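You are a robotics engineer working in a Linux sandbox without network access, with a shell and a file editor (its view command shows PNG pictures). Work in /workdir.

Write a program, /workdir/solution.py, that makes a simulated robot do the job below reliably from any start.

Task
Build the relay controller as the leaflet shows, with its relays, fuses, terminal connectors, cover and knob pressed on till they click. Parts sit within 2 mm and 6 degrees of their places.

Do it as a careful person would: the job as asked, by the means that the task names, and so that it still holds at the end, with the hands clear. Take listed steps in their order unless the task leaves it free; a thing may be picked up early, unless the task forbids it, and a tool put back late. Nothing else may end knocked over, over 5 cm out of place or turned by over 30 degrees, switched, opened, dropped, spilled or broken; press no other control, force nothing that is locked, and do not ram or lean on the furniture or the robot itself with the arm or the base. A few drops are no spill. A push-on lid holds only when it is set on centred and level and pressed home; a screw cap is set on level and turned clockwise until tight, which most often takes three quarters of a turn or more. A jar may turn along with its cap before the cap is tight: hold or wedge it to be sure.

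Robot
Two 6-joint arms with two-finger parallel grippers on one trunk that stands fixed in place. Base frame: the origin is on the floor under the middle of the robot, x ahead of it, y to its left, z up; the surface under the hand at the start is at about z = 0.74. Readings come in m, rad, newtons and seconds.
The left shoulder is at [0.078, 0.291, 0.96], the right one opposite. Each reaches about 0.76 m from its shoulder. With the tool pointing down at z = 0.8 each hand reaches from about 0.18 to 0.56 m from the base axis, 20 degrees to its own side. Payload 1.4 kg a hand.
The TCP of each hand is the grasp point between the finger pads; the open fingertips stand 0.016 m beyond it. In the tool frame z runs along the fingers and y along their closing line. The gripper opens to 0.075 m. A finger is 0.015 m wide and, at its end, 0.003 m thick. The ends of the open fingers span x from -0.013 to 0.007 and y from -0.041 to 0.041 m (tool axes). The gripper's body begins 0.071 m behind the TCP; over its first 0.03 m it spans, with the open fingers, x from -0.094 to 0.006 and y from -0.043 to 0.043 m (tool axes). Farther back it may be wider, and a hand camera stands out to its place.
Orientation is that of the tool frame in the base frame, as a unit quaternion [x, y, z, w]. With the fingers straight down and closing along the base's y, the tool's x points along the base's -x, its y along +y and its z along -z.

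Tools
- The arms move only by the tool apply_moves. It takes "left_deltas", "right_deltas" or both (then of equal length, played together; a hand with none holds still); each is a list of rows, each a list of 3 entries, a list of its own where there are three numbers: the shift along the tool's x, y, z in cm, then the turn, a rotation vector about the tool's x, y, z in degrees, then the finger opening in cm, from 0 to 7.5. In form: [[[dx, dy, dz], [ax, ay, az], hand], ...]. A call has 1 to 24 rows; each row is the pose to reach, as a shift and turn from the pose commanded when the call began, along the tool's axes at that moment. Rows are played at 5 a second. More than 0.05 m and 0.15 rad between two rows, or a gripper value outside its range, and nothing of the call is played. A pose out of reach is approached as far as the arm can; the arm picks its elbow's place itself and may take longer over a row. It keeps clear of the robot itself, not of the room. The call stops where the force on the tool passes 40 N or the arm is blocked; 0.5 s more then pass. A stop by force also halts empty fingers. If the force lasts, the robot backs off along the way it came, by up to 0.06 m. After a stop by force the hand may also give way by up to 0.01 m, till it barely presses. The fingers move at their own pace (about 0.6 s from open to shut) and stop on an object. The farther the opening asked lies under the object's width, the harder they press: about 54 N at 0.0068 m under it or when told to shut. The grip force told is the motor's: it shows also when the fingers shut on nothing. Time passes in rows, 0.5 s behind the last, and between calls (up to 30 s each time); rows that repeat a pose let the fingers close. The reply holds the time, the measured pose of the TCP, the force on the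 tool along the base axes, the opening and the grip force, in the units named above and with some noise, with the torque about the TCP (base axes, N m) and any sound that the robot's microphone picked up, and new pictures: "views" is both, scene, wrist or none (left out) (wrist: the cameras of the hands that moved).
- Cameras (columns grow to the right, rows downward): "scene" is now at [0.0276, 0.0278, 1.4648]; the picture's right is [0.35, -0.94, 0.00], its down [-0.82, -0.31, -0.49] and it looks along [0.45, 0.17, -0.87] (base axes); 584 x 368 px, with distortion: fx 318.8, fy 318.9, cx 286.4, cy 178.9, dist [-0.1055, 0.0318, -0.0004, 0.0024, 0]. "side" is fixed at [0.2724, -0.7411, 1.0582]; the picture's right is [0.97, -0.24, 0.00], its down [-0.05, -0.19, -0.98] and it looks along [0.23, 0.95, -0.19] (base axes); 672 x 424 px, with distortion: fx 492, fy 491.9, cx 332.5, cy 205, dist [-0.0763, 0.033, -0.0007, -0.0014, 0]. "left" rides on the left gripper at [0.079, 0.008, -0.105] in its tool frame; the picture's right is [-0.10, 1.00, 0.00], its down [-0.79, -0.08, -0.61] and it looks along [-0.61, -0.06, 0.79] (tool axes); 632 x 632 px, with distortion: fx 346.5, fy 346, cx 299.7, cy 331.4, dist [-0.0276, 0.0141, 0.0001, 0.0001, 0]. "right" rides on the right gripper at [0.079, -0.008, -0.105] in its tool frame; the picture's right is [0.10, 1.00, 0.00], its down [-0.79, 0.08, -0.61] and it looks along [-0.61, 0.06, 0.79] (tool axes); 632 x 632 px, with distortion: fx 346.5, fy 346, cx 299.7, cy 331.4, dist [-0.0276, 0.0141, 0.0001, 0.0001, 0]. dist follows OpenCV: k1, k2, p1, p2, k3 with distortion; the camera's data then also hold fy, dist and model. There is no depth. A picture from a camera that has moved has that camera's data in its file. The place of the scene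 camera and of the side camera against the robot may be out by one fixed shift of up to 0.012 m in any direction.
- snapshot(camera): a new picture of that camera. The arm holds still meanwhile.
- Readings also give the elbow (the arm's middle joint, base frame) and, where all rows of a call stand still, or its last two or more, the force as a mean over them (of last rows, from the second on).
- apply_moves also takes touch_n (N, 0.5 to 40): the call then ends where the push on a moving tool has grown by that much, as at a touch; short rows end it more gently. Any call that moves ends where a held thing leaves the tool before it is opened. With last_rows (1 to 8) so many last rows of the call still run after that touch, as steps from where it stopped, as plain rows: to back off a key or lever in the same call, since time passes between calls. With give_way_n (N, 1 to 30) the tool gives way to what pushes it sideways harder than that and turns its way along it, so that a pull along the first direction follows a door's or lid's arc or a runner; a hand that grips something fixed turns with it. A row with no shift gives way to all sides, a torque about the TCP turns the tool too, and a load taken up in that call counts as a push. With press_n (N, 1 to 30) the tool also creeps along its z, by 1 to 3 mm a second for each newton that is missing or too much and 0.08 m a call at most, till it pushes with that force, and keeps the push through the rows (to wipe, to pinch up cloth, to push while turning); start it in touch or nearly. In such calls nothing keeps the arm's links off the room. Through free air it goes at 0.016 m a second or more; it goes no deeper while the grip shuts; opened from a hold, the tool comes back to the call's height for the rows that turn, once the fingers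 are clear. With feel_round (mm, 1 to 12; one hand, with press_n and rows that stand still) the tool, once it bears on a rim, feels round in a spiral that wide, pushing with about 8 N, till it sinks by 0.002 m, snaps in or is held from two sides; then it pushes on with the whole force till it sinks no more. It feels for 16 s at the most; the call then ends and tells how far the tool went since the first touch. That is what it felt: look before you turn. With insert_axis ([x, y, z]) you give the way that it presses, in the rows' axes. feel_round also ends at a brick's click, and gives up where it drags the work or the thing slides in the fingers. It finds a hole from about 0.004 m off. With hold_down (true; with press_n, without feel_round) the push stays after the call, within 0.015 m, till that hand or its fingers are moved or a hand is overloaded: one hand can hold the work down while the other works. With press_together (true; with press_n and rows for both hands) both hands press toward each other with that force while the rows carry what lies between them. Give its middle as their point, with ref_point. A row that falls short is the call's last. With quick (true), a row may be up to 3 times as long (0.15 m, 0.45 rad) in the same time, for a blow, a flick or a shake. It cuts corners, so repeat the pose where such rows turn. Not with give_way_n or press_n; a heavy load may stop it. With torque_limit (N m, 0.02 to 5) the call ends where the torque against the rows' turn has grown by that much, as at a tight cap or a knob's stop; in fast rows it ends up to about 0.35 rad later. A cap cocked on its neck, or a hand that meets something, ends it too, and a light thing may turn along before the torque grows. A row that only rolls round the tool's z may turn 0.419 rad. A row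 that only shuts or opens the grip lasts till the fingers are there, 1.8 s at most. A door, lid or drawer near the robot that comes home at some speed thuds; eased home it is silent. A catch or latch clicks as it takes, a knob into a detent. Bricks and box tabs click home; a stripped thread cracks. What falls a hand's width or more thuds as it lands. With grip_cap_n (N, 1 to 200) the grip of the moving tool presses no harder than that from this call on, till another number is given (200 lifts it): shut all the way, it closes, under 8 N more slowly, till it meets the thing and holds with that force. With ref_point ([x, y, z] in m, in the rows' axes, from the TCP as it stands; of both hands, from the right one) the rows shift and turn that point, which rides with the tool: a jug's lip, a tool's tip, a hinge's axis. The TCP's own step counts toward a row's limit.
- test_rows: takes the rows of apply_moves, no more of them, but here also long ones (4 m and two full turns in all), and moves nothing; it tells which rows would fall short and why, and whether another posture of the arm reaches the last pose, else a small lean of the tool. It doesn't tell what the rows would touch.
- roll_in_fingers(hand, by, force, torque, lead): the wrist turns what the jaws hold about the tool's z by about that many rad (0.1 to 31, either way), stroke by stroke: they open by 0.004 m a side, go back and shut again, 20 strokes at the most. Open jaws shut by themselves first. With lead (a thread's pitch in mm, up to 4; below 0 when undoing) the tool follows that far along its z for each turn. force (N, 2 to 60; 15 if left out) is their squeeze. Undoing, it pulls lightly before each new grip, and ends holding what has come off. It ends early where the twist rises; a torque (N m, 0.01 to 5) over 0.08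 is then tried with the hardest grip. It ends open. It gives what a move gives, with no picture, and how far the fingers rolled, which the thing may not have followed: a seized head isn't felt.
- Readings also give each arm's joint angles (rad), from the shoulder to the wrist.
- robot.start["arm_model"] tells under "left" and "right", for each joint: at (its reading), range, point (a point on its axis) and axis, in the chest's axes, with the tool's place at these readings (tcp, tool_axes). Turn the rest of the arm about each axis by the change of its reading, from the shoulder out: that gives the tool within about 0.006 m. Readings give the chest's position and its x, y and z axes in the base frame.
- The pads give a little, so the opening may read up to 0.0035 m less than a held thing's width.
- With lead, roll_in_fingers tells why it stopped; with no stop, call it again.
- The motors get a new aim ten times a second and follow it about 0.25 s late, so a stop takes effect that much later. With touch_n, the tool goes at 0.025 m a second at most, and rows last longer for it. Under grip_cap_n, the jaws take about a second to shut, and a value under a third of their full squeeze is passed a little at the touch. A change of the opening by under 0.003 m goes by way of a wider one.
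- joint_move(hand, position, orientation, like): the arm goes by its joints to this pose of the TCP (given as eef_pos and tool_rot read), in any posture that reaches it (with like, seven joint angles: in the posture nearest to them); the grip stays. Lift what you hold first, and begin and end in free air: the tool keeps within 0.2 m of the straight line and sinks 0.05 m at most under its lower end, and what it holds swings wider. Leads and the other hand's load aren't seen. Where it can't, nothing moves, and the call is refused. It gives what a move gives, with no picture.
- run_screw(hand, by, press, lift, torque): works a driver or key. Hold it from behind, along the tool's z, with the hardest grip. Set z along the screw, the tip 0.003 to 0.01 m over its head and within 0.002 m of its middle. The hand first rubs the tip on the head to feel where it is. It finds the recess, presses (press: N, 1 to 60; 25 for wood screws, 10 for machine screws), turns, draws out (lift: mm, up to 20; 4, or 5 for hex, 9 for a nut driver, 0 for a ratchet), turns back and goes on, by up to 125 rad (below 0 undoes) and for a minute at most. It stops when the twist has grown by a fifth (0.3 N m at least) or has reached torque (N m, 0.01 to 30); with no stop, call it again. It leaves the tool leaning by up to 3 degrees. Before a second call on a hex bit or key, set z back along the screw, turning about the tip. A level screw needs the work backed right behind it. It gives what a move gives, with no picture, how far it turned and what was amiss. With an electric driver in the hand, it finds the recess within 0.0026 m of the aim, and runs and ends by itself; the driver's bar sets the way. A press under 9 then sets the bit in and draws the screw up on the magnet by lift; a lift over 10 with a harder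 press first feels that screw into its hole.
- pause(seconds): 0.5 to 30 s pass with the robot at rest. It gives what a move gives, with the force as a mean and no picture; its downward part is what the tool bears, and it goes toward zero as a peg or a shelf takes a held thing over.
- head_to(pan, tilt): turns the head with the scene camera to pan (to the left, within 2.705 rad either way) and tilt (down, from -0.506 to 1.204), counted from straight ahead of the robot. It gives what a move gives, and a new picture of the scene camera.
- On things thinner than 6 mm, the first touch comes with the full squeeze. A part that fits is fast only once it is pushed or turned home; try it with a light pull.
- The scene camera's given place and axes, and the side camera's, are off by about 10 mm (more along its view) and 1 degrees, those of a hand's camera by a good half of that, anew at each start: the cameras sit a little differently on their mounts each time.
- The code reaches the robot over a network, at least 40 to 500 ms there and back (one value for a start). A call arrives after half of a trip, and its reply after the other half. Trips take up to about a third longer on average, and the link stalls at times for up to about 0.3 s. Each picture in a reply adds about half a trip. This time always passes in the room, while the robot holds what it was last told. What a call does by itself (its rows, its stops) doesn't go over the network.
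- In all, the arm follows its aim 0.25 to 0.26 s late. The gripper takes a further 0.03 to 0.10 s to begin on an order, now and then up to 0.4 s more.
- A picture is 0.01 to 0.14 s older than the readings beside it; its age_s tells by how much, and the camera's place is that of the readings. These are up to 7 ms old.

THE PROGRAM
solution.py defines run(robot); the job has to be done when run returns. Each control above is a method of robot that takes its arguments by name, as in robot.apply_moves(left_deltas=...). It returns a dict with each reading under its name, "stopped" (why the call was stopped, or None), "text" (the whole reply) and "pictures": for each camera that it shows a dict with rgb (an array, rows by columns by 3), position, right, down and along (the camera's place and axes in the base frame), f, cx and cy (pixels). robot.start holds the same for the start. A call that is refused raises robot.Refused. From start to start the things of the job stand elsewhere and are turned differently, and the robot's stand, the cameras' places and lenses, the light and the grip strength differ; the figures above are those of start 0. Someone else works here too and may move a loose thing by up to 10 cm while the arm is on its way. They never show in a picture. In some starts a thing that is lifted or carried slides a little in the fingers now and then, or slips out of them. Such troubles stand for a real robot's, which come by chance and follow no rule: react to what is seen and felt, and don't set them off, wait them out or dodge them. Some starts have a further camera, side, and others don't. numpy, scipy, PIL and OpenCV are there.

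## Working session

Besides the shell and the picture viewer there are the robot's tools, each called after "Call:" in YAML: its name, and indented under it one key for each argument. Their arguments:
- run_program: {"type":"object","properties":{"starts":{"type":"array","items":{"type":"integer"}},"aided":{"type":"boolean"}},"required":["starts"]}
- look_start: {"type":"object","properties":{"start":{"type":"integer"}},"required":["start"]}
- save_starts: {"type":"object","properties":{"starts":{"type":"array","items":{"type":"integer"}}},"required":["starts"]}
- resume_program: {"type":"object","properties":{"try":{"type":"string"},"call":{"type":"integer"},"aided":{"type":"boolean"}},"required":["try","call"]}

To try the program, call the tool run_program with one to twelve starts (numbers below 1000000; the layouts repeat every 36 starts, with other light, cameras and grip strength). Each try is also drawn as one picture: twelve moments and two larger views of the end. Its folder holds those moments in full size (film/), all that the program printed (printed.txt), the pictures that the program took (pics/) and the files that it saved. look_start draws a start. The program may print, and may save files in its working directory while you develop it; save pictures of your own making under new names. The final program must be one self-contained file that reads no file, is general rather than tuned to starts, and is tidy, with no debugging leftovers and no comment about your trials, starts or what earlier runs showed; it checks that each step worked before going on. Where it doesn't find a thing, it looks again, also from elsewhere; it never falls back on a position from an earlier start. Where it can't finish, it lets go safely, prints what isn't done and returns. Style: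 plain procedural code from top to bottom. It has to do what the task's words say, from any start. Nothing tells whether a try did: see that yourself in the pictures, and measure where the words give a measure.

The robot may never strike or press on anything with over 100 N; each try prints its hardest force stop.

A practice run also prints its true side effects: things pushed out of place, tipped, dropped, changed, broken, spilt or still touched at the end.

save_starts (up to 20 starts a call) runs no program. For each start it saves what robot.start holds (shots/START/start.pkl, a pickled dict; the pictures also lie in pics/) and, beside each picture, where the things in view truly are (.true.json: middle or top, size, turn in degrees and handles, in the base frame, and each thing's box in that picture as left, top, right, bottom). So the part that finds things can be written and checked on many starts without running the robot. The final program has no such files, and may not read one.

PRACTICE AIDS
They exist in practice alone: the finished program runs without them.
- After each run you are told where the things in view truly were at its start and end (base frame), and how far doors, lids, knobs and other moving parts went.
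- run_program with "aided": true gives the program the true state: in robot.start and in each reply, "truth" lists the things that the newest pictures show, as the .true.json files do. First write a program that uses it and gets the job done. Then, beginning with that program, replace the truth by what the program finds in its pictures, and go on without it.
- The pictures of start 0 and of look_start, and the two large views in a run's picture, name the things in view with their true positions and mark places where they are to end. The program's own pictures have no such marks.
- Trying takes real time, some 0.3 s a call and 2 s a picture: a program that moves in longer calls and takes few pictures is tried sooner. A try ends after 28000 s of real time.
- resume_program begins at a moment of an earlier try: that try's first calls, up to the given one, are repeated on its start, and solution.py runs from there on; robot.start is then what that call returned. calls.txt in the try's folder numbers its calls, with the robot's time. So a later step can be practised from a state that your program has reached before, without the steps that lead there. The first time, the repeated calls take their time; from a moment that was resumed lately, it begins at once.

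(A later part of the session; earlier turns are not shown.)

View /workdir/v.png

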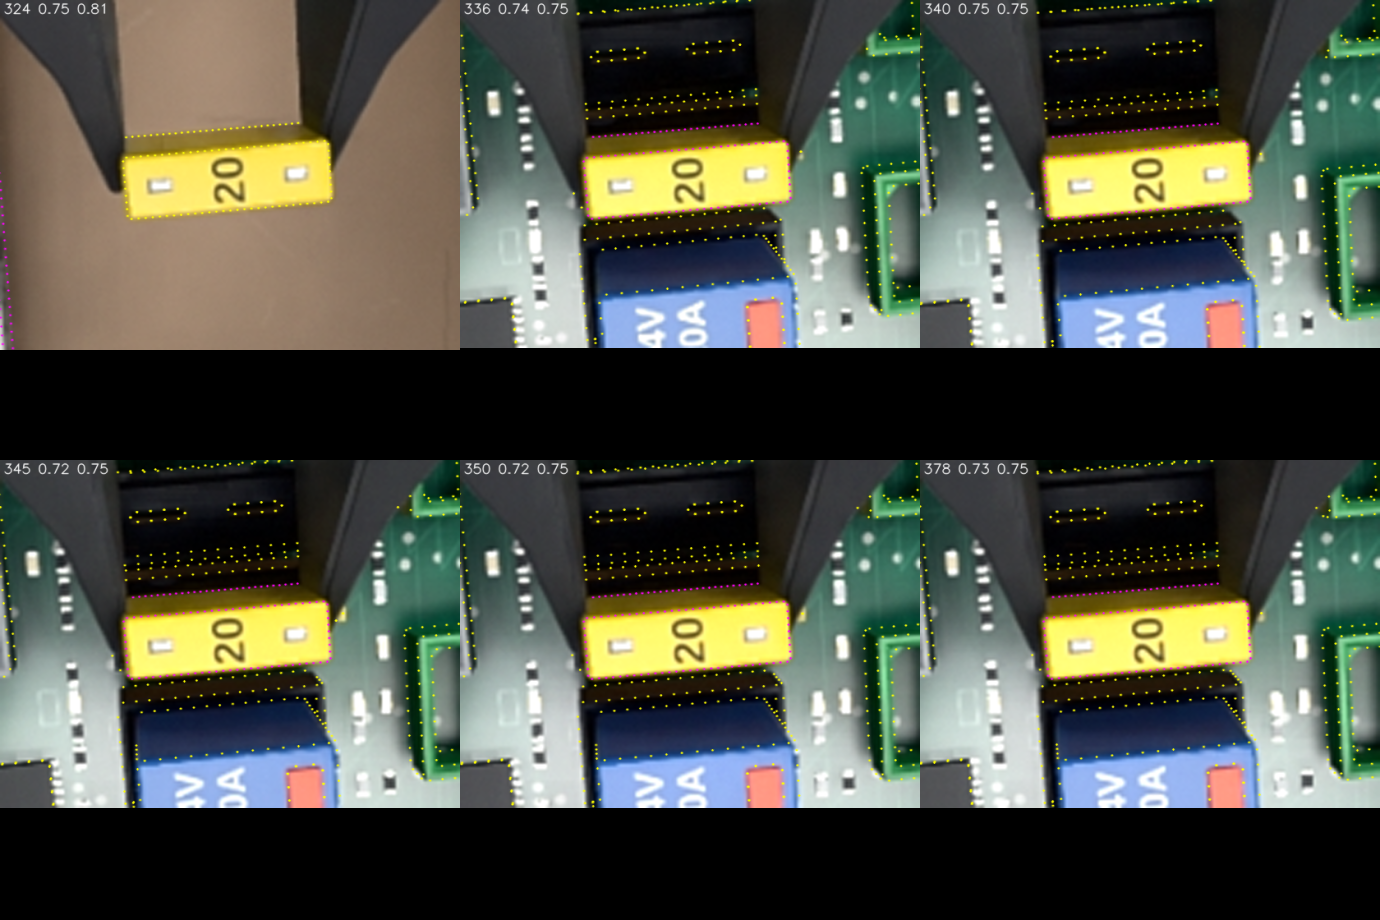

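```bash
cd /workdir && export OMP_NUM_THREADS=1; python tools/lg.py 032_start148 476 486 -v | cut -c1-190; awk '($1>=476 && $1<=484)||($1>=545&&$1<=556)' runs/032_start148/moves.txt | cut -c1-100; python tools/lg.py 032_start148 545 555 -v | cut -c1-190;  python tools/ov.py r032_start148 476:f 480:f 549:f 551:f
```

```text
476 fit view476 tray 0.75 (474.2,-59.0,739.7 y88.2 t0.1) [-1.8 -1.6 -0.3 -0.1  0.1  0. ]
476 notice view476 -> [<tray (474.2,-59.0,740.0 y88.2)> <green connector (703.3,-44.7,740.0 y0.0)>]
476 identify view476 green connector 0.86 (705.7,-43.7,738.0 y-47.7 t0.9) ['10.80', '10.56', '10.31']
476 = True
476 = <green connector (705.4,-43.7,740.0 y-47.7)>
476 plan <green connector (705.4,-43.7,740.0 y-47.7)> -> [right w23 grip[-40.6 -40.6 -83.2]@[  0.  -11.8  26.4] ->(379.0,106.0,740.0 y-30.0) cost 93 goal None margins [ 6 10]]
476 take <green connector (705.4,-43.7,740.0 y-47.7)>
480 refit view480 green connector 0.66 (714.0,-40.2,740.4 y-47.1 t0.1) [ 3.1  8.8  0.4 -0.  -0.1  0.5]
481 !! {'stopped': 'stopped in row 4 (right hand): the force on the tool passed its limit at 40 N (the readings are from after the stop); the commanded pose is now the measured one'} [ 6.1  
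481 = False
481 locate green connector
481 inspect <green connector (705.4,-43.7,740.0 y-47.7)> 0
485 fit view485 tray 0.00 (474.2,-59.0,740.0 y88.2) [0. 0. 0. 0. 0. 0.]
485 best_fit view485 tray 0.75 (466.9,-59.4,734.4 y88.1 t0.9)
485 notice view485 -> [<tray (466.9,-59.4,740.0 y88.1)> <grey connector (912.3,-229.5,740.0 y0.0)> <grey connector (803.0,711.9,740.0 y0.0)> <grey connector (916.8,-0.2,740.0 y0.0)> <green c
485 identify view485 green connector 0.93 (693.0,-47.1,733.6 y-48.2 t1.2) ['10.97', '10.66', '10.26']
485 = True
485 = <green connector (692.7,-47.1,740.0 y-48.2)>
485 plan <green connector (692.7,-47.1,740.0 y-48.2)> -> [right w23 grip[-40.6 -40.6 -83.2]@[  0.  -11.8  30.9] ->(415.0,106.0,740.0 y-30.0) cost 95 goal None margins [ 3 10]]
485 take <green connector (692.7,-47.1,740.0 y-48.2)>

477 897.8 right rows 13 F[-8.  -3.   0.9] gap 41.1 pos [703.7 -34.1 874.4] 
478 900.4 right rows 10 F[-3.9 -1.9  0.2] gap 41.1 pos [692.4 -33.  801.3] 
479 902.6 right rows 8 F[ 2.1  0.5 -0.2] gap 41.1 pos [703.  -30.6 801.9] 
481 904.2 right rows 6 F[ 6.1  3.2 -1.9] gap 41.1 pos [699.5 -30.1 787.6] {'stopped': 'stopped in ro
482 905.9 right rows 5 F[-9.5 -3.2  0. ] gap 41.1 pos [691.  -33.  842.3] 
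483 908.9 right rows 12 F[2.4 0.3 2.1] gap 75.1 pos [564.2 -85.2 918.9] 
484 909.9 right rows 2 F[3.7 0.9 0.9] gap 75.1 pos [563.  -84.8 904.6] 
546 1034.3 right rows 20 F[-7.  -0.5 -1.3] gap 40.7 pos [ 642.9 -227.2  864.5] 
547 1036.9 right rows 10 F[5.5 0.2 0.7] gap 40.7 pos [ 562.3 -231.2  802.1] 
548 1039.5 right rows 10 F[ 2.4 -0.5  0.1] gap 40.7 pos [ 603.  -225.8  797.8] 
550 1042.4 right rows 10 F[-28.7  -2.   -5.4] gap 40.7 pos [ 630.9 -225.5  814.7] 
552 1043.5 right rows 4 F[ 6.6 -0.3  0.5] gap 40.7 pos [ 626.3 -225.3  798. ] {'stopped': 'stopped i
553 1044.9 right rows 4 F[-7.7 -0.2 -2.4] gap 40.7 pos [ 628.5 -226.5  846. ] 
554 1049.3 right rows 19 F[ 1.5 -0.2  0.7] gap 74.7 pos [ 517.1 -239.7  955.5] 
556 1052.2 right rows 7 F[-0.1 -0.4  0. ] gap 74.7 pos [ 563.3 -286.7  847. ] 
545 notice view545 -> [<green connector (589.9,-242.6,740.0 y0.0)> <grey connector (493.0,-169.3,740.0 y0.0)>]
545 identify view545 green connector 0.81 (592.4,-243.4,736.5 y-14.6 t1.1) ['11.25', '11.25', '10.64']
545 = True
545 = <green connector (592.1,-243.2,740.0 y-14.6)>
545 plan <green connector (592.1,-243.2,740.0 y-14.6)> -> [right w23 grip[ 0.  0. 90.]@[-0.   0.7 29. ] ->(343.0,22.0,740.0 y60.0) cost 69 goal None margins [10 10]]
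545 take <green connector (592.1,-243.2,740.0 y-14.6)>
549 refit view549 green connector 0.00 (592.1,-243.2,740.0 y-14.6) [0. 0. 0. 0. 0. 0.]
551 refit view551 green connector 0.01 (591.9,-244.2,740.5 y-14.6) [ 0.  -1.   0.5  0.   0.   0. ]
551 = False
551 locate green connector
551 inspect <green connector (592.1,-243.2,740.0 y-14.6)> 0
552 !! {'stopped': 'stopped in row 1 (right hand): the arm was blocked; the commanded pose is now the measured one'} [ 6.6 -0.3  0.5]
555 fit view555 tray 0.89 (473.4,-62.2,740.6 y88.4 t0.7) [-5.  -1.1  0.6 -0.   0.7  0.2]
555 notice view555 -> [<tray (473.4,-62.2,740.0 y88.4)> <green connector (553.5,-304.2,740.0 y0.0)>]
555 identify view555 green connector 0.83 (560.0,-292.6,746.2 y-16.9 rest3 t2.1) ['11.18', '10.93', '10.74']
555 = False
555 inspect <green connector (560.0,-292.6,747.0 y-16.9 rest3)> 0
```

View /workdir/v.png

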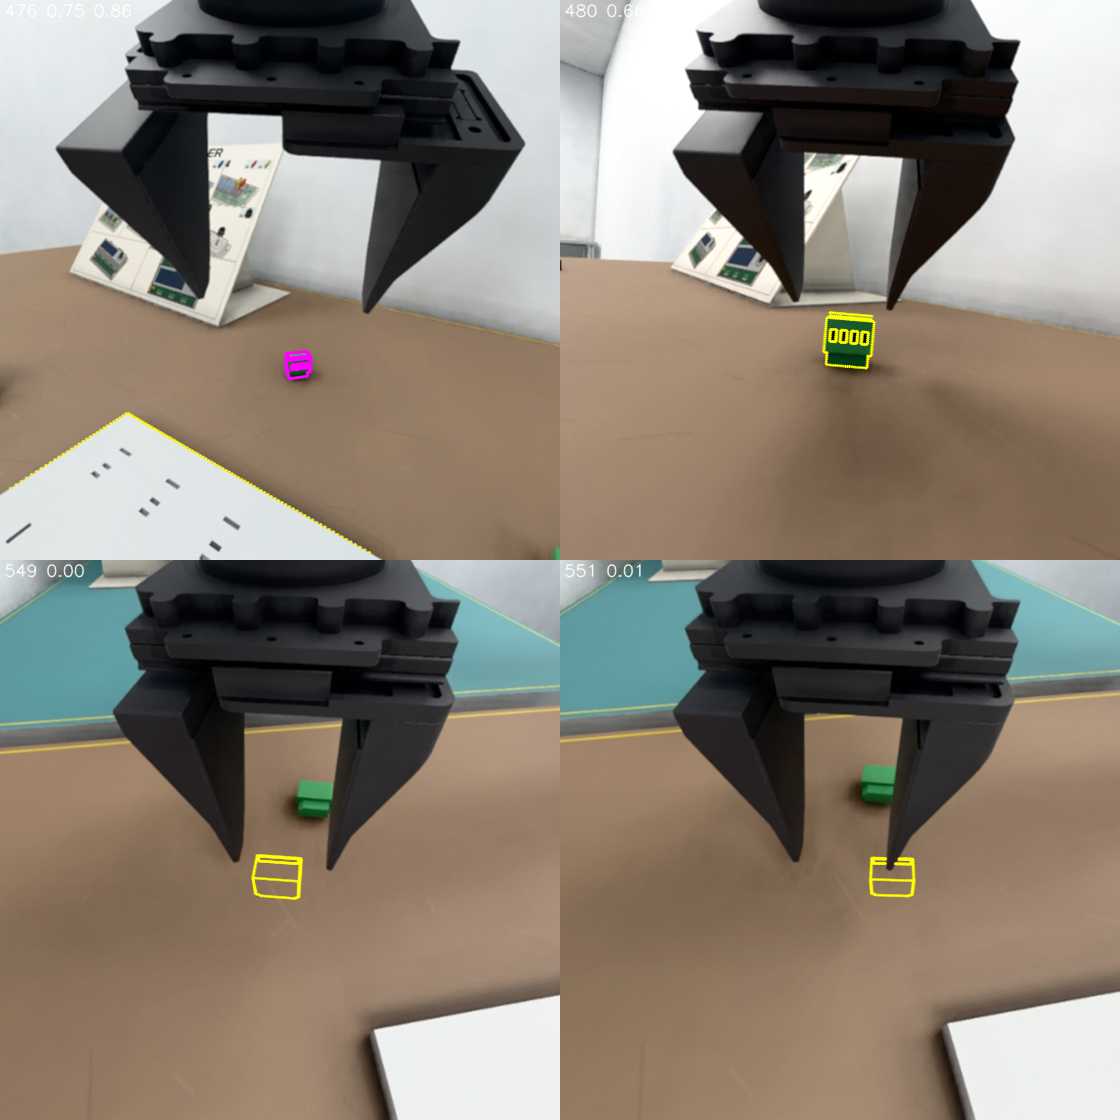

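```bash
cd /workdir && ls && wc -l src/*.py && cat build.sh && cat solution.py && cat dev/wrap.py
```

```text
Gt.pkl
build.sh
dev
ffit.pkl
lay_a.png
lay_b.png
pics
runs
shots
solution.py
src
start0
state_a.pkl
state_b.pkl
state_c.pkl
state_d.pkl
state_e.pkl
state_f.pkl
state_g.pkl
state_h.pkl
state_i.pkl
state_j.pkl
stiff.pkl
tools
v.png
v2.png
v3.png
  139 src/a_base.py
  137 src/b_shapes.py
  271 src/c_vision.py
  175 src/d_motion.py
   77 src/e_calib.py
   81 src/f_parts.py
   66 src/g_room.py
  138 src/h_plan.py
   24 src/i_unit.py
  153 src/j_world.py
  296 src/k_hands.py
  262 src/l_fit.py
 1819 total
#!/bin/bash
cd /workdir; cat src/[a-z]_*.py > dev/main.py
import sys; sys.path.insert(0,'/workdir/dev')
import wrap
def run(robot): wrap.run(robot)
"""Development wrapper: logs what dev/main.py does, keeps fits for overlays and states for resuming."""
import os
os.environ['OMP_NUM_THREADS']=os.environ['OPENBLAS_NUM_THREADS']='1'
import sys,pickle,time,traceback,copy
sys.path[:0]=['/workdir/dev','/workdir/tools']
import numpy as np,cv2
cv2.setNumThreads(1)
import main as M
from main import *
np.set_printoptions(precision=1,suppress=True,linewidth=200)
S=dict(n=0,depth=0,log=None,fits=None,shapes={},truth=None,views=0)
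def log(*a):
    S['log'].write(f"{S['n']:4d} {link['reply']['clock'] if 'reply' in link else 0:6.1f} "+'  '*S['depth']+' '.join(map(str,a))+'\n');S['log'].flush()
def P(T):
    T=np.asarray(T);r=rest_of(T);k=[i for i in range(6) if np.allclose(RESTS[i],r)][0]
    return f"({T[0,3]:.1f},{T[1,3]:.1f},{T[2,3]:.1f} y{heading((T@inv(r))[:2,0]):.1f}"+(f" rest{k}" if k else '')+(f" t{slant(T[2,:3],r[2,:3]):.1f}" if slant(T[2,:3],r[2,:3])>.05 else '')+")"
def name(shape):
    for k,s in SHAPES.items():
        if s is shape: return k
    return 'unit' if len(shape['solids'])>20 else f"shape{len(shape['solids'])}"
def short(v):
        if 'kind' in v and 'pose' in v: return f"<{v['kind']} {P(v['pose'])}>"
        if 'image' in v: return f"view{v.get('n')}"
        if 'solids' in v: return name(v)
        if 'share' in v: return f"share {v['share']:.2f} "+(P(v['pose']) if 'pose' in v else '')
        if 'grip' in v and 'target' in v: return f"[{v['hand']} w{v['width']} grip{untwist(inv(DOWN)@v['grip'])[3:]}@{v['grip'][:3,3]} ->{P(v['target'])} cost {v['cost']:.0f} goal {v['goal']} margins {v['margins']}]"
        return 'dict'
    if isinstance(v,np.ndarray):
        return P(v) if v.shape==(4,4) else str(v) if v.size<=12 else f'array{v.shape}'
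    if isinstance(v,(list,tuple)): return '['+' '.join(short(x) for x in v)+']' if len(v)<7 else f'list{len(v)}'
    if isinstance(v,float): return f'{v:.2f}'
    return str(v)
class Proxy:
    def __init__(s,r): s._r=r;s.start=r.start;s.Refused=r.Refused
    def __getattr__(s,k):
        f=getattr(s._r,k)
        def call(**kw):
            S['n']+=1
            try: r=f(**kw)
            except s.Refused as e: log('REFUSED',k,e);raise
            h=[x[:-7] for x in kw if x.endswith('_deltas')]
            odd={a:b for a,b in r.items() if b and (a in('stopped','heard') or 'reach' in a)}
            if h:
                F=np.array(r[h[0]+'_force'])
                S['calls'].write(f"{S['n']} {r['clock']:.1f} {h[0]} rows {len(kw[h[0]+'_deltas'])} F{F} gap {r[h[0]+'_finger_gap']*1000:.1f} pos {np.array(r[h[0]+'_eef_pos'])*1000} {odd or ''}\n");S['calls'].flush()
            if odd: log('!!',odd,np.array(r[h[0]+'_force']) if h else '')
            if r.get('truth') and r.get('pictures'): S['truth']=r['truth']
            return r
        return call
def traced(n,enter=False,args=True,extra=None):
    f=getattr(M,n)
    def g(*a,**k):
        t=time.process_time();txt=' '.join(short(x) for x in a) if args is True else ' '.join(short(a[i]) for i in args if i<len(a))
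        if enter: log(n,txt);S['depth']+=1
        try: r=f(*a,**k)
        finally: S['depth']-=enter
        dt=time.process_time()-t
        log(('=' if enter else n+' '+txt+' ->'),short(r),extra(r,*a) if extra else '',f'[{dt:.1f}s]' if dt>1.5 and not enter else '')
        return r
    setattr(M,n,g)
def keep(tag,view,shape,pose,share):
    if id(shape) not in S['shapes']: S['shapes'][id(shape)]=shape;pickle.dump(('shape',id(shape),shape),S['fits'])
    pickle.dump(('fit',view['n'],tag,id(shape),pose,share),S['fits']);S['fits'].flush()
def numbered(n):
    f=getattr(M,n)
    def g(*a):
        v=f(*a);v['n']=S['n']
        pickle.dump(('view',S['n'],{k:x for k,x in v.items() if k not in('image','tint','labels','screens')},opening(v['hand']) if v['hand'] else 0,S['truth']),S['fits']);S['fits'].flush();S['truth']=None
        return v
    setattr(M,n,g)
def kept(n,shape_at=1):
    f=getattr(M,n)
    def g(*a,**k):
        S['inside']=S.get('inside',0)+1
        try: r=f(*a,**k)
        finally: S['inside']-=1
        b=r[0] if isinstance(r,list) else r;sh=a[shape_at];sh=SHAPES[sh] if isinstance(sh,str) else sh
        if not S['inside']:
            keep(n,a[0],sh,b['pose'],b['share'])
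            log(' ',n,f"view{a[0]['n']}",name(sh),short(b),untwist(inv(a[2])@b['pose']) if n in('fit','refit') else [f"{x['merit']:.2f}" for x in r[:3]] if isinstance(r,list) else '')
        return r
    setattr(M,n,g)
def checkpoint(n):
    f=getattr(M,n)
    def g(*a):
        pickle.dump((arms,things,{k:v for k,v in link.items() if k not in('robot','reply')},S['done'],{id(s):k for k,s in SHAPES.items()},[id(t['shape']) for t in things]),open(f"state{S['n']}.pkl",'wb'))
        log('CHECKPOINT',S['n']);r=f(*a);S['done']+=n=='mount'
        return r
    setattr(M,n,g)
def setup():
    S.update(log=open('log.txt','w'),calls=open('moves.txt','w'),fits=open('fits.pkl','wb'),done=0)
    numbered('look');numbered('overview')
    for n in('fit','refit','best_fit','identify'): kept(n)
    for n,a in TRACE_ENTER.items():
        if hasattr(M,n): traced(n,True,a)
    for n,a in TRACE.items():
        if hasattr(M,n): traced(n,False,a)
    traced('solve_calibration',False,(),lambda r,*a:f"{np.sort(r)[-3:]} "+' '.join(f"{h} {arms[h]['offset']} {untwist(inv(arms[h]['stated eye'])@arms[h]['eye'])}" for h in SIDE)+f" head {untwist(link['head'])}")
    traced('notice',False,(0,),lambda r,*a:'| '+', '.join(f"{t['kind'][:8]}{'' if t.get('sure',1) else '?'}({middle_of(t)[0]:.0f},{middle_of(t)[1]:.0f})" for t in things) if not a[0]['hand'] else '')
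    checkpoint('mount');checkpoint('place_housing')
TRACE_ENTER=dict(make_sure=(),get_ready=(),approach=(),press=(),place_housing=(),mount=(0,),locate=True,inspect=True,take=(0,),put=True,insert=(0,),engage=(0,),push_home=(0,),clear_away=(0,),set_aside_load=True,withdraw=())
TRACE=dict(plan=(0,),held_misfit=(),seated_lift=(),lost=True,let_go=(),find_fingers=True,yellow_end=(),best_sites=())
def run(robot,resume=None,then=None):
    setup();robot=Proxy(robot)
    if resume:
        folder,n=resume;S['n']=n;a,t,l,done,names,ids=pickle.load(open(f'/workdir/runs/{folder}/state{n}.pkl','rb'))
        for x,i in zip(t,ids):
            if i in names: x['shape']=SHAPES[names[i]]
        def begin(robot):
            arms.update(a);things[:]=t;link.update(l,robot=robot,reply=robot.pause(seconds=0.5))
        M.begin=begin;M.get_ready=lambda:None;S['done']=done
        if done or resume_placed(folder,n):
            M.place_housing=lambda:known('housing')[0];M.STEPS[:]=[[x for s in M.STEPS for x in s][done:]]
    try:
        if then: M.begin(robot);then(robot)
        else: M.run(robot)
    except Exception: log(traceback.format_exc());print(traceback.format_exc()[-700:])
    log('END cpu',round(time.process_time()));print('calls',S['n'],'clock',link['reply']['clock'],'cpu',round(time.process_time()))
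def resume_placed(folder,n):
    L=open(f'/workdir/runs/{folder}/log.txt').read().split('\n');i=max(k for k,l in enumerate(L) if l.endswith(f'CHECKPOINT {n}'));return 'mount' in L[i+1]
```

```bash
cd /workdir && cat src/a_base.py src/b_shapes.py
```

```text
"""Builds the relay controller: board, relays, fuses, connectors, cover and knob.

Lengths are in mm, angles in degrees, and a pose is a 4 x 4 matrix in the base frame.
"""
from functools import cache

import cv2
import numpy as np
from numpy.linalg import inv, norm
from scipy.linalg import eigh
from scipy.optimize import least_squares
from scipy.spatial import ConvexHull
from scipy.spatial.transform import Rotation

X, Y, Z = 0, 1, 2
UP = np.array([0.0, 0.0, 1.0])
TABLE_Z = 740.0

link = {}     # the robot and its latest reply
arms = {}     # for each hand: its calibration, its finger opening and what it holds
things = []   # what is known to be on the table


# ---------------------------------------------------------------- geometry

def identities(shape):
    return np.tile(np.eye(4), tuple(shape) + (1, 1))


def shift(x, y, z):
    T = identities(np.broadcast(x, y, z).shape)
    T[..., 0, 3], T[..., 1, 3], T[..., 2, 3] = x, y, z
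    return T


def turn(axis, degrees):
    a = np.radians(degrees)
    i, j = (axis + 1) % 3, (axis + 2) % 3
    T = identities(np.shape(a))
    T[..., i, i] = T[..., j, j] = np.cos(a)
    T[..., j, i], T[..., i, j] = np.sin(a), -np.sin(a)
    return T


def frame(R, position):
    T = np.eye(4)
    T[:3, :3], T[:3, 3] = R, position
    return T


def twist(v):
    """The pose for a shift and a rotation vector."""
    return frame(Rotation.from_rotvec(v[3:], degrees=True).as_matrix(), v[:3])


def untwist(T):
    return np.r_[T[:3, 3], Rotation.from_matrix(T[:3, :3]).as_rotvec(degrees=True)]


def carry(T, points):
    """Points moved by a pose, or by each of several poses."""
    return np.asarray(points, float) @ np.swapaxes(T[..., :3, :3], -1, -2) + T[..., None, :3, 3]


def unit(v):
    return v / (norm(v, axis=-1, keepdims=True) + 1e-12)


def lattice(*axes):
    return np.stack(np.meshgrid(*axes, indexing="ij"), -1).reshape(-1, len(axes))


def spread(half, step):
    n = int(np.ceil(half / step))
    return np.arange(-n, n + 1) * float(step)


def heading(v):
    return np.degrees(np.arctan2(v[..., 1], v[..., 0]))


def slant(a, b):
    """The angle between two directions."""
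    return np.degrees(np.arccos(np.clip((unit(a) * unit(b)).sum(-1), -1, 1)))


# ---------------------------------------------------------------- the arms' joints

SIDE = {"left": 1, "right": -1}
DOWN = np.diag([-1.0, 1.0, -1.0, 1.0])
UPPER_ARM, FOREARM, FOREARM_BEND = 264.0, np.hypot(245, 60), np.degrees(np.arctan2(60, 245))
LOWEST = np.array([-148.0, -88, FOREARM_BEND + 10, -88, 2, -118])
HIGHEST = np.array([173.0, 118, 175, 88, 178, 118])
STIFFNESS = np.array([80.0, 80, 80, 10, 10, 10])   # N m per rad


def shoulder(hand):
    return np.array([60.0, 300.0 * SIDE[hand], 960.0])


def forward(hand, q):
    """The tool's pose for joint angles."""
    s, q = SIDE[hand], np.moveaxis(q, -1, 0)
    return (shift(*shoulder(hand)) @ turn(Z, -s * q[0]) @ shift(20, 0, 0) @ turn(Y, q[1])
            @ shift(0, 0, UPPER_ARM) @ turn(Y, q[2]) @ shift(-60, 0, 245) @ turn(Y, q[3] - 180)
            @ shift(0, 0, -74) @ turn(X, s * (q[4] - 90)) @ turn(Z, s * q[5])
            @ shift(-44, 0, -166.5) @ DOWN)


def inverse(hand, T):
    """The joint angles for a tool's pose; beyond reach the elbow comes out straight."""
    s = SIDE[hand]
    wrist = (T @ np.array([-44, 0, -166.5, 1]))[..., :3] - shoulder(hand)
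    swing = heading(wrist)
    local = turn(Z, -swing) @ T
    pitch = np.arctan2(local[..., 0, 2], -local[..., 2, 2])
    lean = np.degrees(np.arcsin(np.clip(local[..., 1, 2], -1, 1)))
    out = np.hypot(wrist[..., 0], wrist[..., 1]) - 20 - 74 * np.sin(pitch)
    rise = wrist[..., 2] + 74 * np.cos(pitch)
    bend = np.arccos(np.clip((out ** 2 + rise ** 2 - UPPER_ARM ** 2 - FOREARM ** 2)
                             / (2 * UPPER_ARM * FOREARM), -1, 1))
    upper = np.degrees(np.arctan2(out, rise)
                       - np.arctan2(FOREARM * np.sin(bend), UPPER_ARM + FOREARM * np.cos(bend)))
    elbow, pitch = np.degrees(bend) + FOREARM_BEND, np.degrees(pitch)
    roll = heading((turn(X, -lean) @ turn(Y, pitch) @ local @ DOWN)[..., :2, 0])
    return np.stack([-s * swing, upper, elbow, 180 - pitch - upper - elbow, 90 + s * lean, s * roll], -1)


def pointing(yaw, pitch=0.0, lean=0.0):
    """The tool turned down, its camera facing along yaw and its fingers pitched that way."""
    return turn(Z, yaw) @ turn(Y, -np.asarray(pitch)) @ turn(X, lean) @ DOWN


def leeway(hand, T):
    """How many degrees the joints have to spare at a pose; less where the hand comes near the trunk."""
    q = inverse(hand, T) - arms[hand]["offset"]
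    beyond = np.abs(carry(T, [(-32, 0, -23), (53, 0, -211)])) - (130, 380, 950)
    from_trunk = (norm(np.maximum(beyond, 0), axis=-1) - (93, 27)).min(-1)
    return np.minimum(np.minimum(q - LOWEST, HIGHEST - q).min(-1), from_trunk / 2)

# ---------------------------------------------------------------- shapes
# A shape is a union of convex solids, each given by its corners and its colour.

TABLE = np.array([150.0, 125.0, 102.0])
PCB, SOCKET, SLOT = (44, 96, 79), (40, 44, 47), (8, 10, 14)
SHELL, WHITE, NAVY, STEEL = (201, 200, 195), (208, 210, 212), (52, 74, 103), (150, 152, 152)
BLUE, GREEN, ORANGE, GREY = (50, 98, 178), (76, 153, 98), (215, 123, 50), (158, 162, 168)
YELLOW, RED, BLACK, FINGER = (222, 196, 36), (204, 52, 38), (34, 35, 37), (60, 60, 60)


def block(xs, ys, zs, colour, edged=True):
    return lattice(xs, ys, zs).astype(float), colour, edged


def slab(x, y, half_x, half_y, zs, colour, edged=True):
    return block((x - half_x, x + half_x), (y - half_y, y + half_y), zs, colour, edged)


def patch(x, y, half_x, half_y, z, colour):
    return slab(x, y, half_x, half_y, (z, z + 0.05), colour)


def drum(x, radii, zs, colour, sides=20):
    angles = np.arange(sides) * 2 * np.pi / sides
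    return np.array([(x + r * np.cos(a), r * np.sin(a), z) for r, z in zip(radii, zs) for a in angles]), colour, True


def well(x, y, half_x, half_y, wall, height, colour):
    return [solid for s in (-1, 1) for solid in (
        slab(x + s * (half_x - wall / 2), y, wall / 2, half_y, (0, height), colour),
        slab(x, y + s * (half_y - wall / 2), half_x - wall, wall / 2, (0, height), colour))]


def wall(axis, inner, bevel, outer, span, zs):
    """A wall of the housing that faces along an axis, with a lead-in at its inner top edge."""
    low, knee, top = zs
    section = [(inner, low), (inner, knee), (bevel, top), (outer, top), (outer, low)]
    return np.array([(a, b, z) if axis == X else (b, a, z) for a, z in section for b in span], float), SHELL, True


def shape_of(solids, pitch=1.0):
    """Faces for casting rays, and points along the edges for fitting."""
    faces, points, directions = [], [], []
    for corners, _, edged in solids:
        planes = ConvexHull(corners).equations
        on = np.abs(corners @ planes[:, :3].T + planes[:, 3]) < 1e-6
        distinct = np.unique(on, axis=1, return_index=True)[1]
        on = on[:, distinct].astype(int)
        faces.append(planes[distinct])
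        for a, b in zip(*np.nonzero(np.triu(on @ on.T >= 2, 1) * edged)):
            edge = corners[b] - corners[a]
            count = int(norm(edge) / pitch + 0.4)
            points += [corners[a] + edge * (k + 0.5) / count for k in range(count)]
            directions += [unit(edge)] * count
    corners = np.vstack([solid[0] for solid in solids])
    return dict(solids=solids, faces=faces, points=np.array(points), directions=np.array(directions),
                corners=corners, low=corners.min(0), high=corners.max(0))


def board_solids():
    solids = [slab(0, 0, 80, 50, (-1.6, 0), PCB), patch(-74, -35, 4.1, 4.1, 0, YELLOW),
              slab(-12, 37.2, 7, 7, (0, 0.6), SOCKET), slab(63, 0, 7.9, 7.9, (0, 10.7), STEEL),
              drum(63, (2.9, 2.9), (10.7, 53.5), BLACK, 12)]
    for x in (-66, -45, -24, -3):
        solids += well(x, 0, 9.8, 17.2, 1.3, 10.7, SOCKET) + [slab(x, 0, 8.5, 15.9, (0, 6.9), SOCKET, False)]
        solids += [patch(x, y, half, 0.8, 6.9, SLOT) for y, half in ((-10, 2.9), (-3, 2.9), (10, 4.9))]
    for x, colour in ((20, YELLOW), (37, RED)):
        solids += well(x, 0, 7.3, 17.2, 1.3, 12.6, SOCKET) + [slab(x, 0, 6, 15.9, (0, 8.9), SOCKET, False)]
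        solids += [patch(x, y, 0.8, 4.45, 8.9, SLOT) for y in (-8, 8)] + [patch(x, -20.9, 4.7, 2.6, 0, colour)]
    for x, y, half, colour in ((-46, -41, 12.75, GREEN), (0, -41, 12.75, GREEN), (46, -41, 12.75, GREEN),
                               (-46, 41, 7.75, ORANGE), (30, 41, 17.8, GREY)):
        solids += well(x, y, half, 6.65, 2.4, 7.7, colour)
    return solids


def housing_solids():
    solids = [slab(0, 0, 80, 50, (0, 4), (165, 165, 162), False), patch(-85.8, -41, 2.85, 9.7, 16, YELLOW)]
    for s in (-1, 1):
        solids += [wall(X, s * 80.1, s * 82, s * 90, (-54, 54), (0, 14.1, 16)),
                   wall(Y, s * 50.1, s * 52, s * 54, (-80.1, 80.1), (0, 14.1, 16)),
                   wall(X, s * 85.1, s * 87.1, s * 90, (-27.2, 27.2), (16, 20, 22))]
        solids += [wall(Y, t * 27.2, t * 29.2, t * 31.3, (s * 81, s * 90), (16, 20, 22)) for t in (-1, 1)]
        solids += [slab(0, s * y, 80, 1.5, (4, 8.9), SHELL) for y in (15, 44)]
    return solids


def cover_solids():
    return [slab(0, 0, 85, 27, (0, 36.5), WHITE), patch(-26.4, 0, 53.4, 20.55, 36.5, NAVY),
            drum(63, (4.55, 4.55), (36.5, 36.55), BLACK, 12)]


def relay_solids():
    pins = [slab(0, y, half, 0.6, (0, 6), STEEL) for y, half in ((-10, 2.3), (-3, 2.3), (10, 4.4))]
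    return [slab(0, 0, 6.88, 14.4, (6, 31.8), BLUE), patch(0, -9.55, 4, 2.55, 32, RED)] + pins


def fuse_solids(colour):
    return [slab(0, 0, 4.35, 14.4, (8, 29), colour)] + [slab(0, y, 0.4, 4.1, (0, 8), STEEL) for y in (-8, 8)]


def connector_solids(poles, colour):
    half = 1.4 + 2.52 * poles
    holes = [block((x - 1.5, x + 1.5), (-6.95, -6.9), (12.5, 18.5), BLACK) for x in 5.1 * (np.arange(poles) - (poles - 1) / 2)]
    return [slab(0, 0, half, 6.9, (7, 24), colour), slab(0, 0, half - 1.35, 4, (0, 7), colour),
            patch(0, -4.7, half - 1, 1.5, 24.2, WHITE)] + holes


# Sections through a finger: its z, the x of its front and back, its thickness, the relief of its back.
FINGER_SECTIONS = np.array([(16, 4.57, -2, 3.3, 1), (13.8, 5.97, -4.76, 2.78, 0), (1.1, 5.84, -16.66, 5.07, 0),
                            (-15.7, 5.84, -31.76, 8.34, 1), (-42, 6, -60, 24, 2)])


def finger_solids(gap):
    solids = []
    for s in (-1, 1):
        rings = [[(front, s * (gap / 2 + relief), z), (front, s * (gap / 2 + thick), z), (back, s * (gap / 2 + relief), z)]
                 for z, front, back, thick, relief in FINGER_SECTIONS]
        solids += [(np.array(rings[i] + rings[i + 1]), FINGER, i < 3) for i in range(4)]
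    return solids


PALM = block((-94, 12), (-62, 62), (-103, -58), FINGER, False)
SHAPES = {
    "housing": shape_of(housing_solids(), 2.5),
    "board": shape_of(board_solids(), 2.0),
    "cover": shape_of(cover_solids(), 2.0),
    "tray": shape_of([slab(0, 0, 105, 90, (0, 13), WHITE)], 2.5),
    "relay": shape_of(relay_solids()),
    "yellow fuse": shape_of(fuse_solids(YELLOW)),
    "red fuse": shape_of(fuse_solids(RED)),
    "green connector": shape_of(connector_solids(4, GREEN)),
    "orange connector": shape_of(connector_solids(2, ORANGE)),
    "grey connector": shape_of(connector_solids(6, GREY)),
    "knob": shape_of([drum(0, (11.2, 9.8), (0, 16), BLACK)]),
}
```

```bash
cd /workdir && cat src/d_motion.py src/e_calib.py
```

```text
# ---------------------------------------------------------------- moving

def reading(hand):
    reply = link["reply"]
    return frame(Rotation.from_quat(reply[hand + "_tool_rot"]).as_matrix(), np.array(reply[hand + "_eef_pos"]) * 1000)


def corrected(hand, read):
    return forward(hand, inverse(hand, read) + arms[hand]["offset"])


def tool(hand):
    """Where the tool truly is, as far as the calibration tells."""
    return corrected(hand, reading(hand))


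def opening(hand):
    return link["reply"][hand + "_finger_gap"] * 1000


def support(hand):
    """The upward force on a hand."""
    return link["reply"][hand + "_force"][2]


def strain(hand, pose, push, point):
    """How far the soft joints must be told to go beyond a pose to push with a force at a point of the tool."""
    places = carry(forward(hand, inverse(hand, pose) + np.vstack([np.zeros(6), np.eye(6) / 100])), [point])[:, 0]
    return (places[1:] - places[0]) @ push * np.degrees(1) ** 2 / 10 / STIFFNESS


def listen(reply):
    link["clicks"] += any(word in str(reply.get("heard")) for word in ("snap", "click"))
    return reply


def in_short_steps(hand, angles):
    """Joint angles from those last asked, with more between any two that are too far apart for one row."""
    angles = np.vstack([arms[hand]["asked"], angles])
    poses = forward(hand, angles)
    counts = [int(max(norm(step[:3]) / 45, norm(step[3:]) / 7.9)) + 1 for step in map(untwist, inv(poses[:-1]) @ poses[1:])]
    return np.concatenate([np.linspace(a, b, count + 1)[1:] for a, b, count in zip(angles, angles[1:], counts)])


def drive(hand, angles, gap=None, **options):
    """Takes the joints through these angles from those last asked; true if all rows ran."""
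    arm, angles = arms[hand], in_short_steps(hand, angles)
    arm["gap"] = arm["gap"] if gap is None else float(np.clip(gap, 0, 75))
    for first in range(0, len(angles), 24):
        batch = angles[first:first + 24]
        steps = map(untwist, inv(forward(hand, arm["asked"] - arm["offset"])) @ forward(hand, batch - arm["offset"]))
        rows = [[(step[:3] / 10).tolist(), step[3:].tolist(), arm["gap"] / 10] for step in steps]
        link["reply"] = listen(link["robot"].apply_moves(**{hand + "_deltas": rows}, **options))
        arm["asked"] = batch[-1]
        if link["reply"]["stopped"] or any("out of reach" in key for key in link["reply"]):
            arm["asked"] = inverse(hand, tool(hand))
            return False
    return True


def play(hand, path, gap=None, **options):
    """Plays tool poses through free air, taking up what the joints have fallen short so far."""
    arms[hand]["asked"] = inverse(hand, tool(hand))
    return drive(hand, inverse(hand, np.array(path)), gap, **options)


def straight(start, end, step=40.0):
    """Poses along a straight line, without its start."""
    way = untwist(inv(start) @ end)
    count = int(max(norm(way[:3]) / step, norm(way[3:]) / 7.5)) + 1
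    return [start @ twist(way * (k + 1) / count) for k in range(count)]


def sweep(hand, start, end):
    """Poses along an even motion of the joints that never dips, without its start."""
    first, last = inverse(hand, start), inverse(hand, end)
    for count in range(1, 200):
        share = np.linspace(0, 1, count + 1)
        path = forward(hand, first + share[:, None] * (last - first))
        path[:, 2, 3] = np.maximum(path[:, 2, 3], start[2, 3] + share * (end[2, 3] - start[2, 3]))
        steps = inv(path[:-1]) @ path[1:]
        if norm(steps[:, :3, 3], axis=1).max() < 44 and np.trace(steps, axis1=1, axis2=2).min() > 2 + 2 * np.cos(0.135):
            return list(path[1:])


def move(hand, goal, gap=None, step=40.0, **options):
    return play(hand, straight(tool(hand), goal, step) + [goal], gap, **options)


def settle(hand, goal, tolerance=0.7):
    """Moves to a pose, and again for what the soft joints fell short."""
    for _ in range(5):
        miss = untwist(inv(tool(hand)) @ goal)
        if norm(miss[:3]) < tolerance and norm(miss[3:]) < max(0.7, tolerance / 2):
            break
        move(hand, goal)


def glide(hand, goal, heights):
    """Comes down on a pose by stages, each joint from one side, so that friction and play do not spoil the aim."""
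    slope = 0.03 * np.array([1, 0, 0, 0, norm((goal[:3, 3] - shoulder(hand))[:2]) / 190, 1.6])   # degrees per mm of height
    for height in heights:
        here = inverse(hand, tool(hand))
        there = inverse(hand, shift(0, 0, height) @ goal) + min(height, 30) * slope
        count = int(min(norm(forward(hand, there)[:3, 3] - tool(hand)[:3, 3]) / 2, 7)) + 2
        if not play(hand, forward(hand, np.r_[np.linspace(here, there, count + 1)[1:], [there]])):
            return False
    return True


def bear(hand, pose, push, point, rows=5):
    """Goes evenly to a pose at which a point of the tool pushes with a force."""
    aim = inverse(hand, pose) + strain(hand, pose, push, point)
    return drive(hand, np.r_[np.linspace(arms[hand]["asked"], aim, rows + 1)[1:], [aim] * 2])


def land(hand, step):
    """Lowers the tool from free air till it bears on something."""
    start, free = tool(hand), support(hand)
    arms[hand]["asked"] = inverse(hand, start)
    for depth in step * np.arange(1, 7):
        if not bear(hand, shift(0, 0, -depth) @ start, 0 * UP, 0 * UP, 2) or support(hand) > free + 1.6:
            break


def unloaded(hand, attitude, point):
    """The pose, turned like another, at which a point of the tool stays where it is but does not push."""
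    here = carry(tool(hand), [point])[0] + 0.1 * support(hand) * UP
    return shift(*(here - carry(attitude, [point])[0])) @ attitude


def set_fingers(hand, gap, **options):
    play(hand, [tool(hand)] * 4, gap, **options)


def look(hand):
    """A picture from a hand's camera, with the fingers as they stand in it."""
    arm, picture = arms[hand], listen(link["robot"].snapshot(camera=hand))["pictures"][hand]
    read = camera_pose(picture) @ inv(arm["stated eye"])
    view = view_of(picture, corrected(hand, read) @ arm["eye"])
    view.update(hand=hand, stated=inverse(hand, read), tool=corrected(hand, read))
    view["screens"] = [(shape_of(finger_solids(opening(hand)) + [PALM]), view["tool"])]
    return view


def overview(pan, tilt):
    """A picture from the head's camera."""
    link["reply"] = link["robot"].head_to(pan=pan, tilt=tilt)
    picture = link["reply"]["pictures"]["scene"]
    return dict(view_of(picture, camera_pose(picture) @ link["head"]), hand=None, stated=camera_pose(picture), screens=[])


def find_fingers(hand):
    """Calibrates the place of a hand's camera by its open fingers."""
    view = look(hand)
    shape, pose = shape_of(finger_solids(opening(hand))), view["tool"]
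    trials = pose @ shift(*lattice(spread(18, 1.5), spread(14, 1.5), spread(22, 4)).T)
    firmness = np.diag(1 / np.array([6, 6, 8, 0.5, 0.5, 0.5]) ** 2)
    best = max((fit(view, shape, trial, firmness, expected=pose) for trial in by_edges(view, shape, pose, trials)),
               key=lambda result: result["share"])
    if best["share"] > 0.55:
        arms[hand]["eye"] = arms[hand]["finger eye"] = inv(best["pose"]) @ view["pose"]
        arms[hand]["finger weight"] = best["weight"]
    return best["share"] > 0.55


def begin(robot):
    link.update(robot=robot, reply=robot.start, head=np.eye(4), clicks=0)
    things.clear()
    for hand in SIDE:
        eye = inv(reading(hand)) @ camera_pose(robot.start["pictures"][hand])
        arms[hand] = {"offset": np.zeros(6), "stated eye": eye, "eye": eye, "finger eye": eye,
                      "finger weight": np.zeros((6, 6)), "gap": 75.0, "load": None, "parked": False}



# ---------------------------------------------------------------- finding large things

def lying_flat(kind, x, y, yaw):
    return shift(x, y, TABLE_Z - SHAPES[kind]["low"][2]) @ turn(Z, yaw)


def levelled(kind, pose):
    return lying_flat(kind, *pose[:2, 3], heading(pose[:2, 0]))


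def best_fit(view, shape, trials, loose):
    """A large thing's best fit from among trial poses."""
    firmness, results = slack(trials[0], UP, 30, 15, *((15, 3) if loose else (4, 1))), []
    for trial in by_colours(view, shape, trials, blur=0.008 * view["size"][0] if view["hand"] else 1.5):
        rough = blend(view, shape, trial, firmness, view["screens"], (7, 3.5) if view["hand"] else (3, 1.5))
        results.append(fit(view, shape, rough, firmness, view["screens"], (6, 4, 2.5, 2) if view["hand"] else (3, 2, 2)))
        if results[-1]["share"] > 0.7:
            break
    return max(results, key=lambda result: result["share"])


def sight(view, thing, reach, loose=False):
    """Finds a large thing within reach of where it was."""
    x, y, yaw = lattice(spread(reach, 7), spread(reach, 7), spread(min(reach / 3, 42), 7)).T
    return best_fit(view, thing["shape"], thing["pose"] @ shift(x, y, 0) @ turn(Z, yaw), loose)


def yellow_end(view, pose):
    """Above zero where the housing's yellow mark shows as a pose has it, below zero where it shows at the other end."""
    marks = carry(pose @ turn(Z, np.array([0, 180])), lattice([-87, -85], np.arange(-48, -33, 2), [16]))
    pixels = project(view, marks)
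    yellow = (sample(view["tint"], pixels)[..., 1] > 0.45).mean(1) - 0.4
    return (yellow * within(view, pixels).all(1)) @ (1, -1)


# ---------------------------------------------------------------- calibrating the arms and cameras

def solve_calibration(sightings):
    """Joint offsets, camera mounts and landmark places that agree best with all sightings."""
    marks = list({id(s["thing"]): s["thing"] for s in sightings}.values())
    which = [[mark is s["thing"] for mark in marks].index(True) for s in sightings]
    noise = np.diag(np.array([1, 1, 1, 0.25, 0.25, 0.25]) ** 2)
    scales = [np.linalg.cholesky(inv(inv(s["weight"] + 1e-4 * np.eye(6)) + noise * (1 if s["hand"] else 16))).T for s in sightings]
    fingers = {hand: np.linalg.cholesky(arms[hand]["finger weight"] + 1e-6 * np.eye(6)).T for hand in SIDE}

    def unpack(v):
        offsets = {hand: v[12 * i:12 * i + 6] for i, hand in enumerate(SIDE)}
        eyes = {hand: arms[hand]["stated eye"] @ twist(v[12 * i + 6:12 * i + 12]) for i, hand in enumerate(SIDE)}
        return offsets, eyes, twist(v[24:30]), [lying_flat(mark["kind"], *place) for mark, place in zip(marks, v[30:].reshape(-1, 3))]

    def misfits(v):
        offsets, eyes, head, places = unpack(v)
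        errors = []
        for s, index, scale in zip(sightings, which, scales):
            camera = forward(s["hand"], s["stated"] + offsets[s["hand"]]) @ eyes[s["hand"]] if s["hand"] else s["stated"] @ head
            error = scale @ untwist(inv(camera @ s["seen"]) @ places[index])
            errors.append(error / (1 + error @ error / 12) ** 0.4)
        for i, hand in enumerate(SIDE):
            errors += [offsets[hand] / (1, 1.5, 1.5, 2, 2, 3), v[12 * i + 6:12 * i + 12] / (6, 6, 8, 0.4, 0.4, 0.4),
                       fingers[hand] @ untwist(arms[hand]["finger eye"] @ inv(eyes[hand]))]
        return np.concatenate(errors + [v[24:30] / (10, 10, 15, 1, 1, 1)])

    first = [np.r_[arms[hand]["offset"], untwist(inv(arms[hand]["stated eye"]) @ arms[hand]["eye"])] for hand in SIDE]
    first += [untwist(link["head"])] + [np.r_[mark["pose"][:2, 3], heading(mark["pose"][:2, 0])] for mark in marks]
    result = least_squares(misfits, np.concatenate(first), max_nfev=12, x_scale="jac")
    offsets, eyes, link["head"], places = unpack(result.x)
    for hand in SIDE:
        arms[hand].update(offset=offsets[hand], eye=eyes[hand])
    for mark, place in zip(marks, places):
        mark["pose"] = place
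    return norm(result.fun[:6 * len(sightings)].reshape(-1, 6), axis=1)


def sighting(view, thing, result):
    return dict(hand=view["hand"], stated=view["stated"], seen=inv(view["pose"]) @ result["pose"], weight=result["weight"], thing=thing)
```

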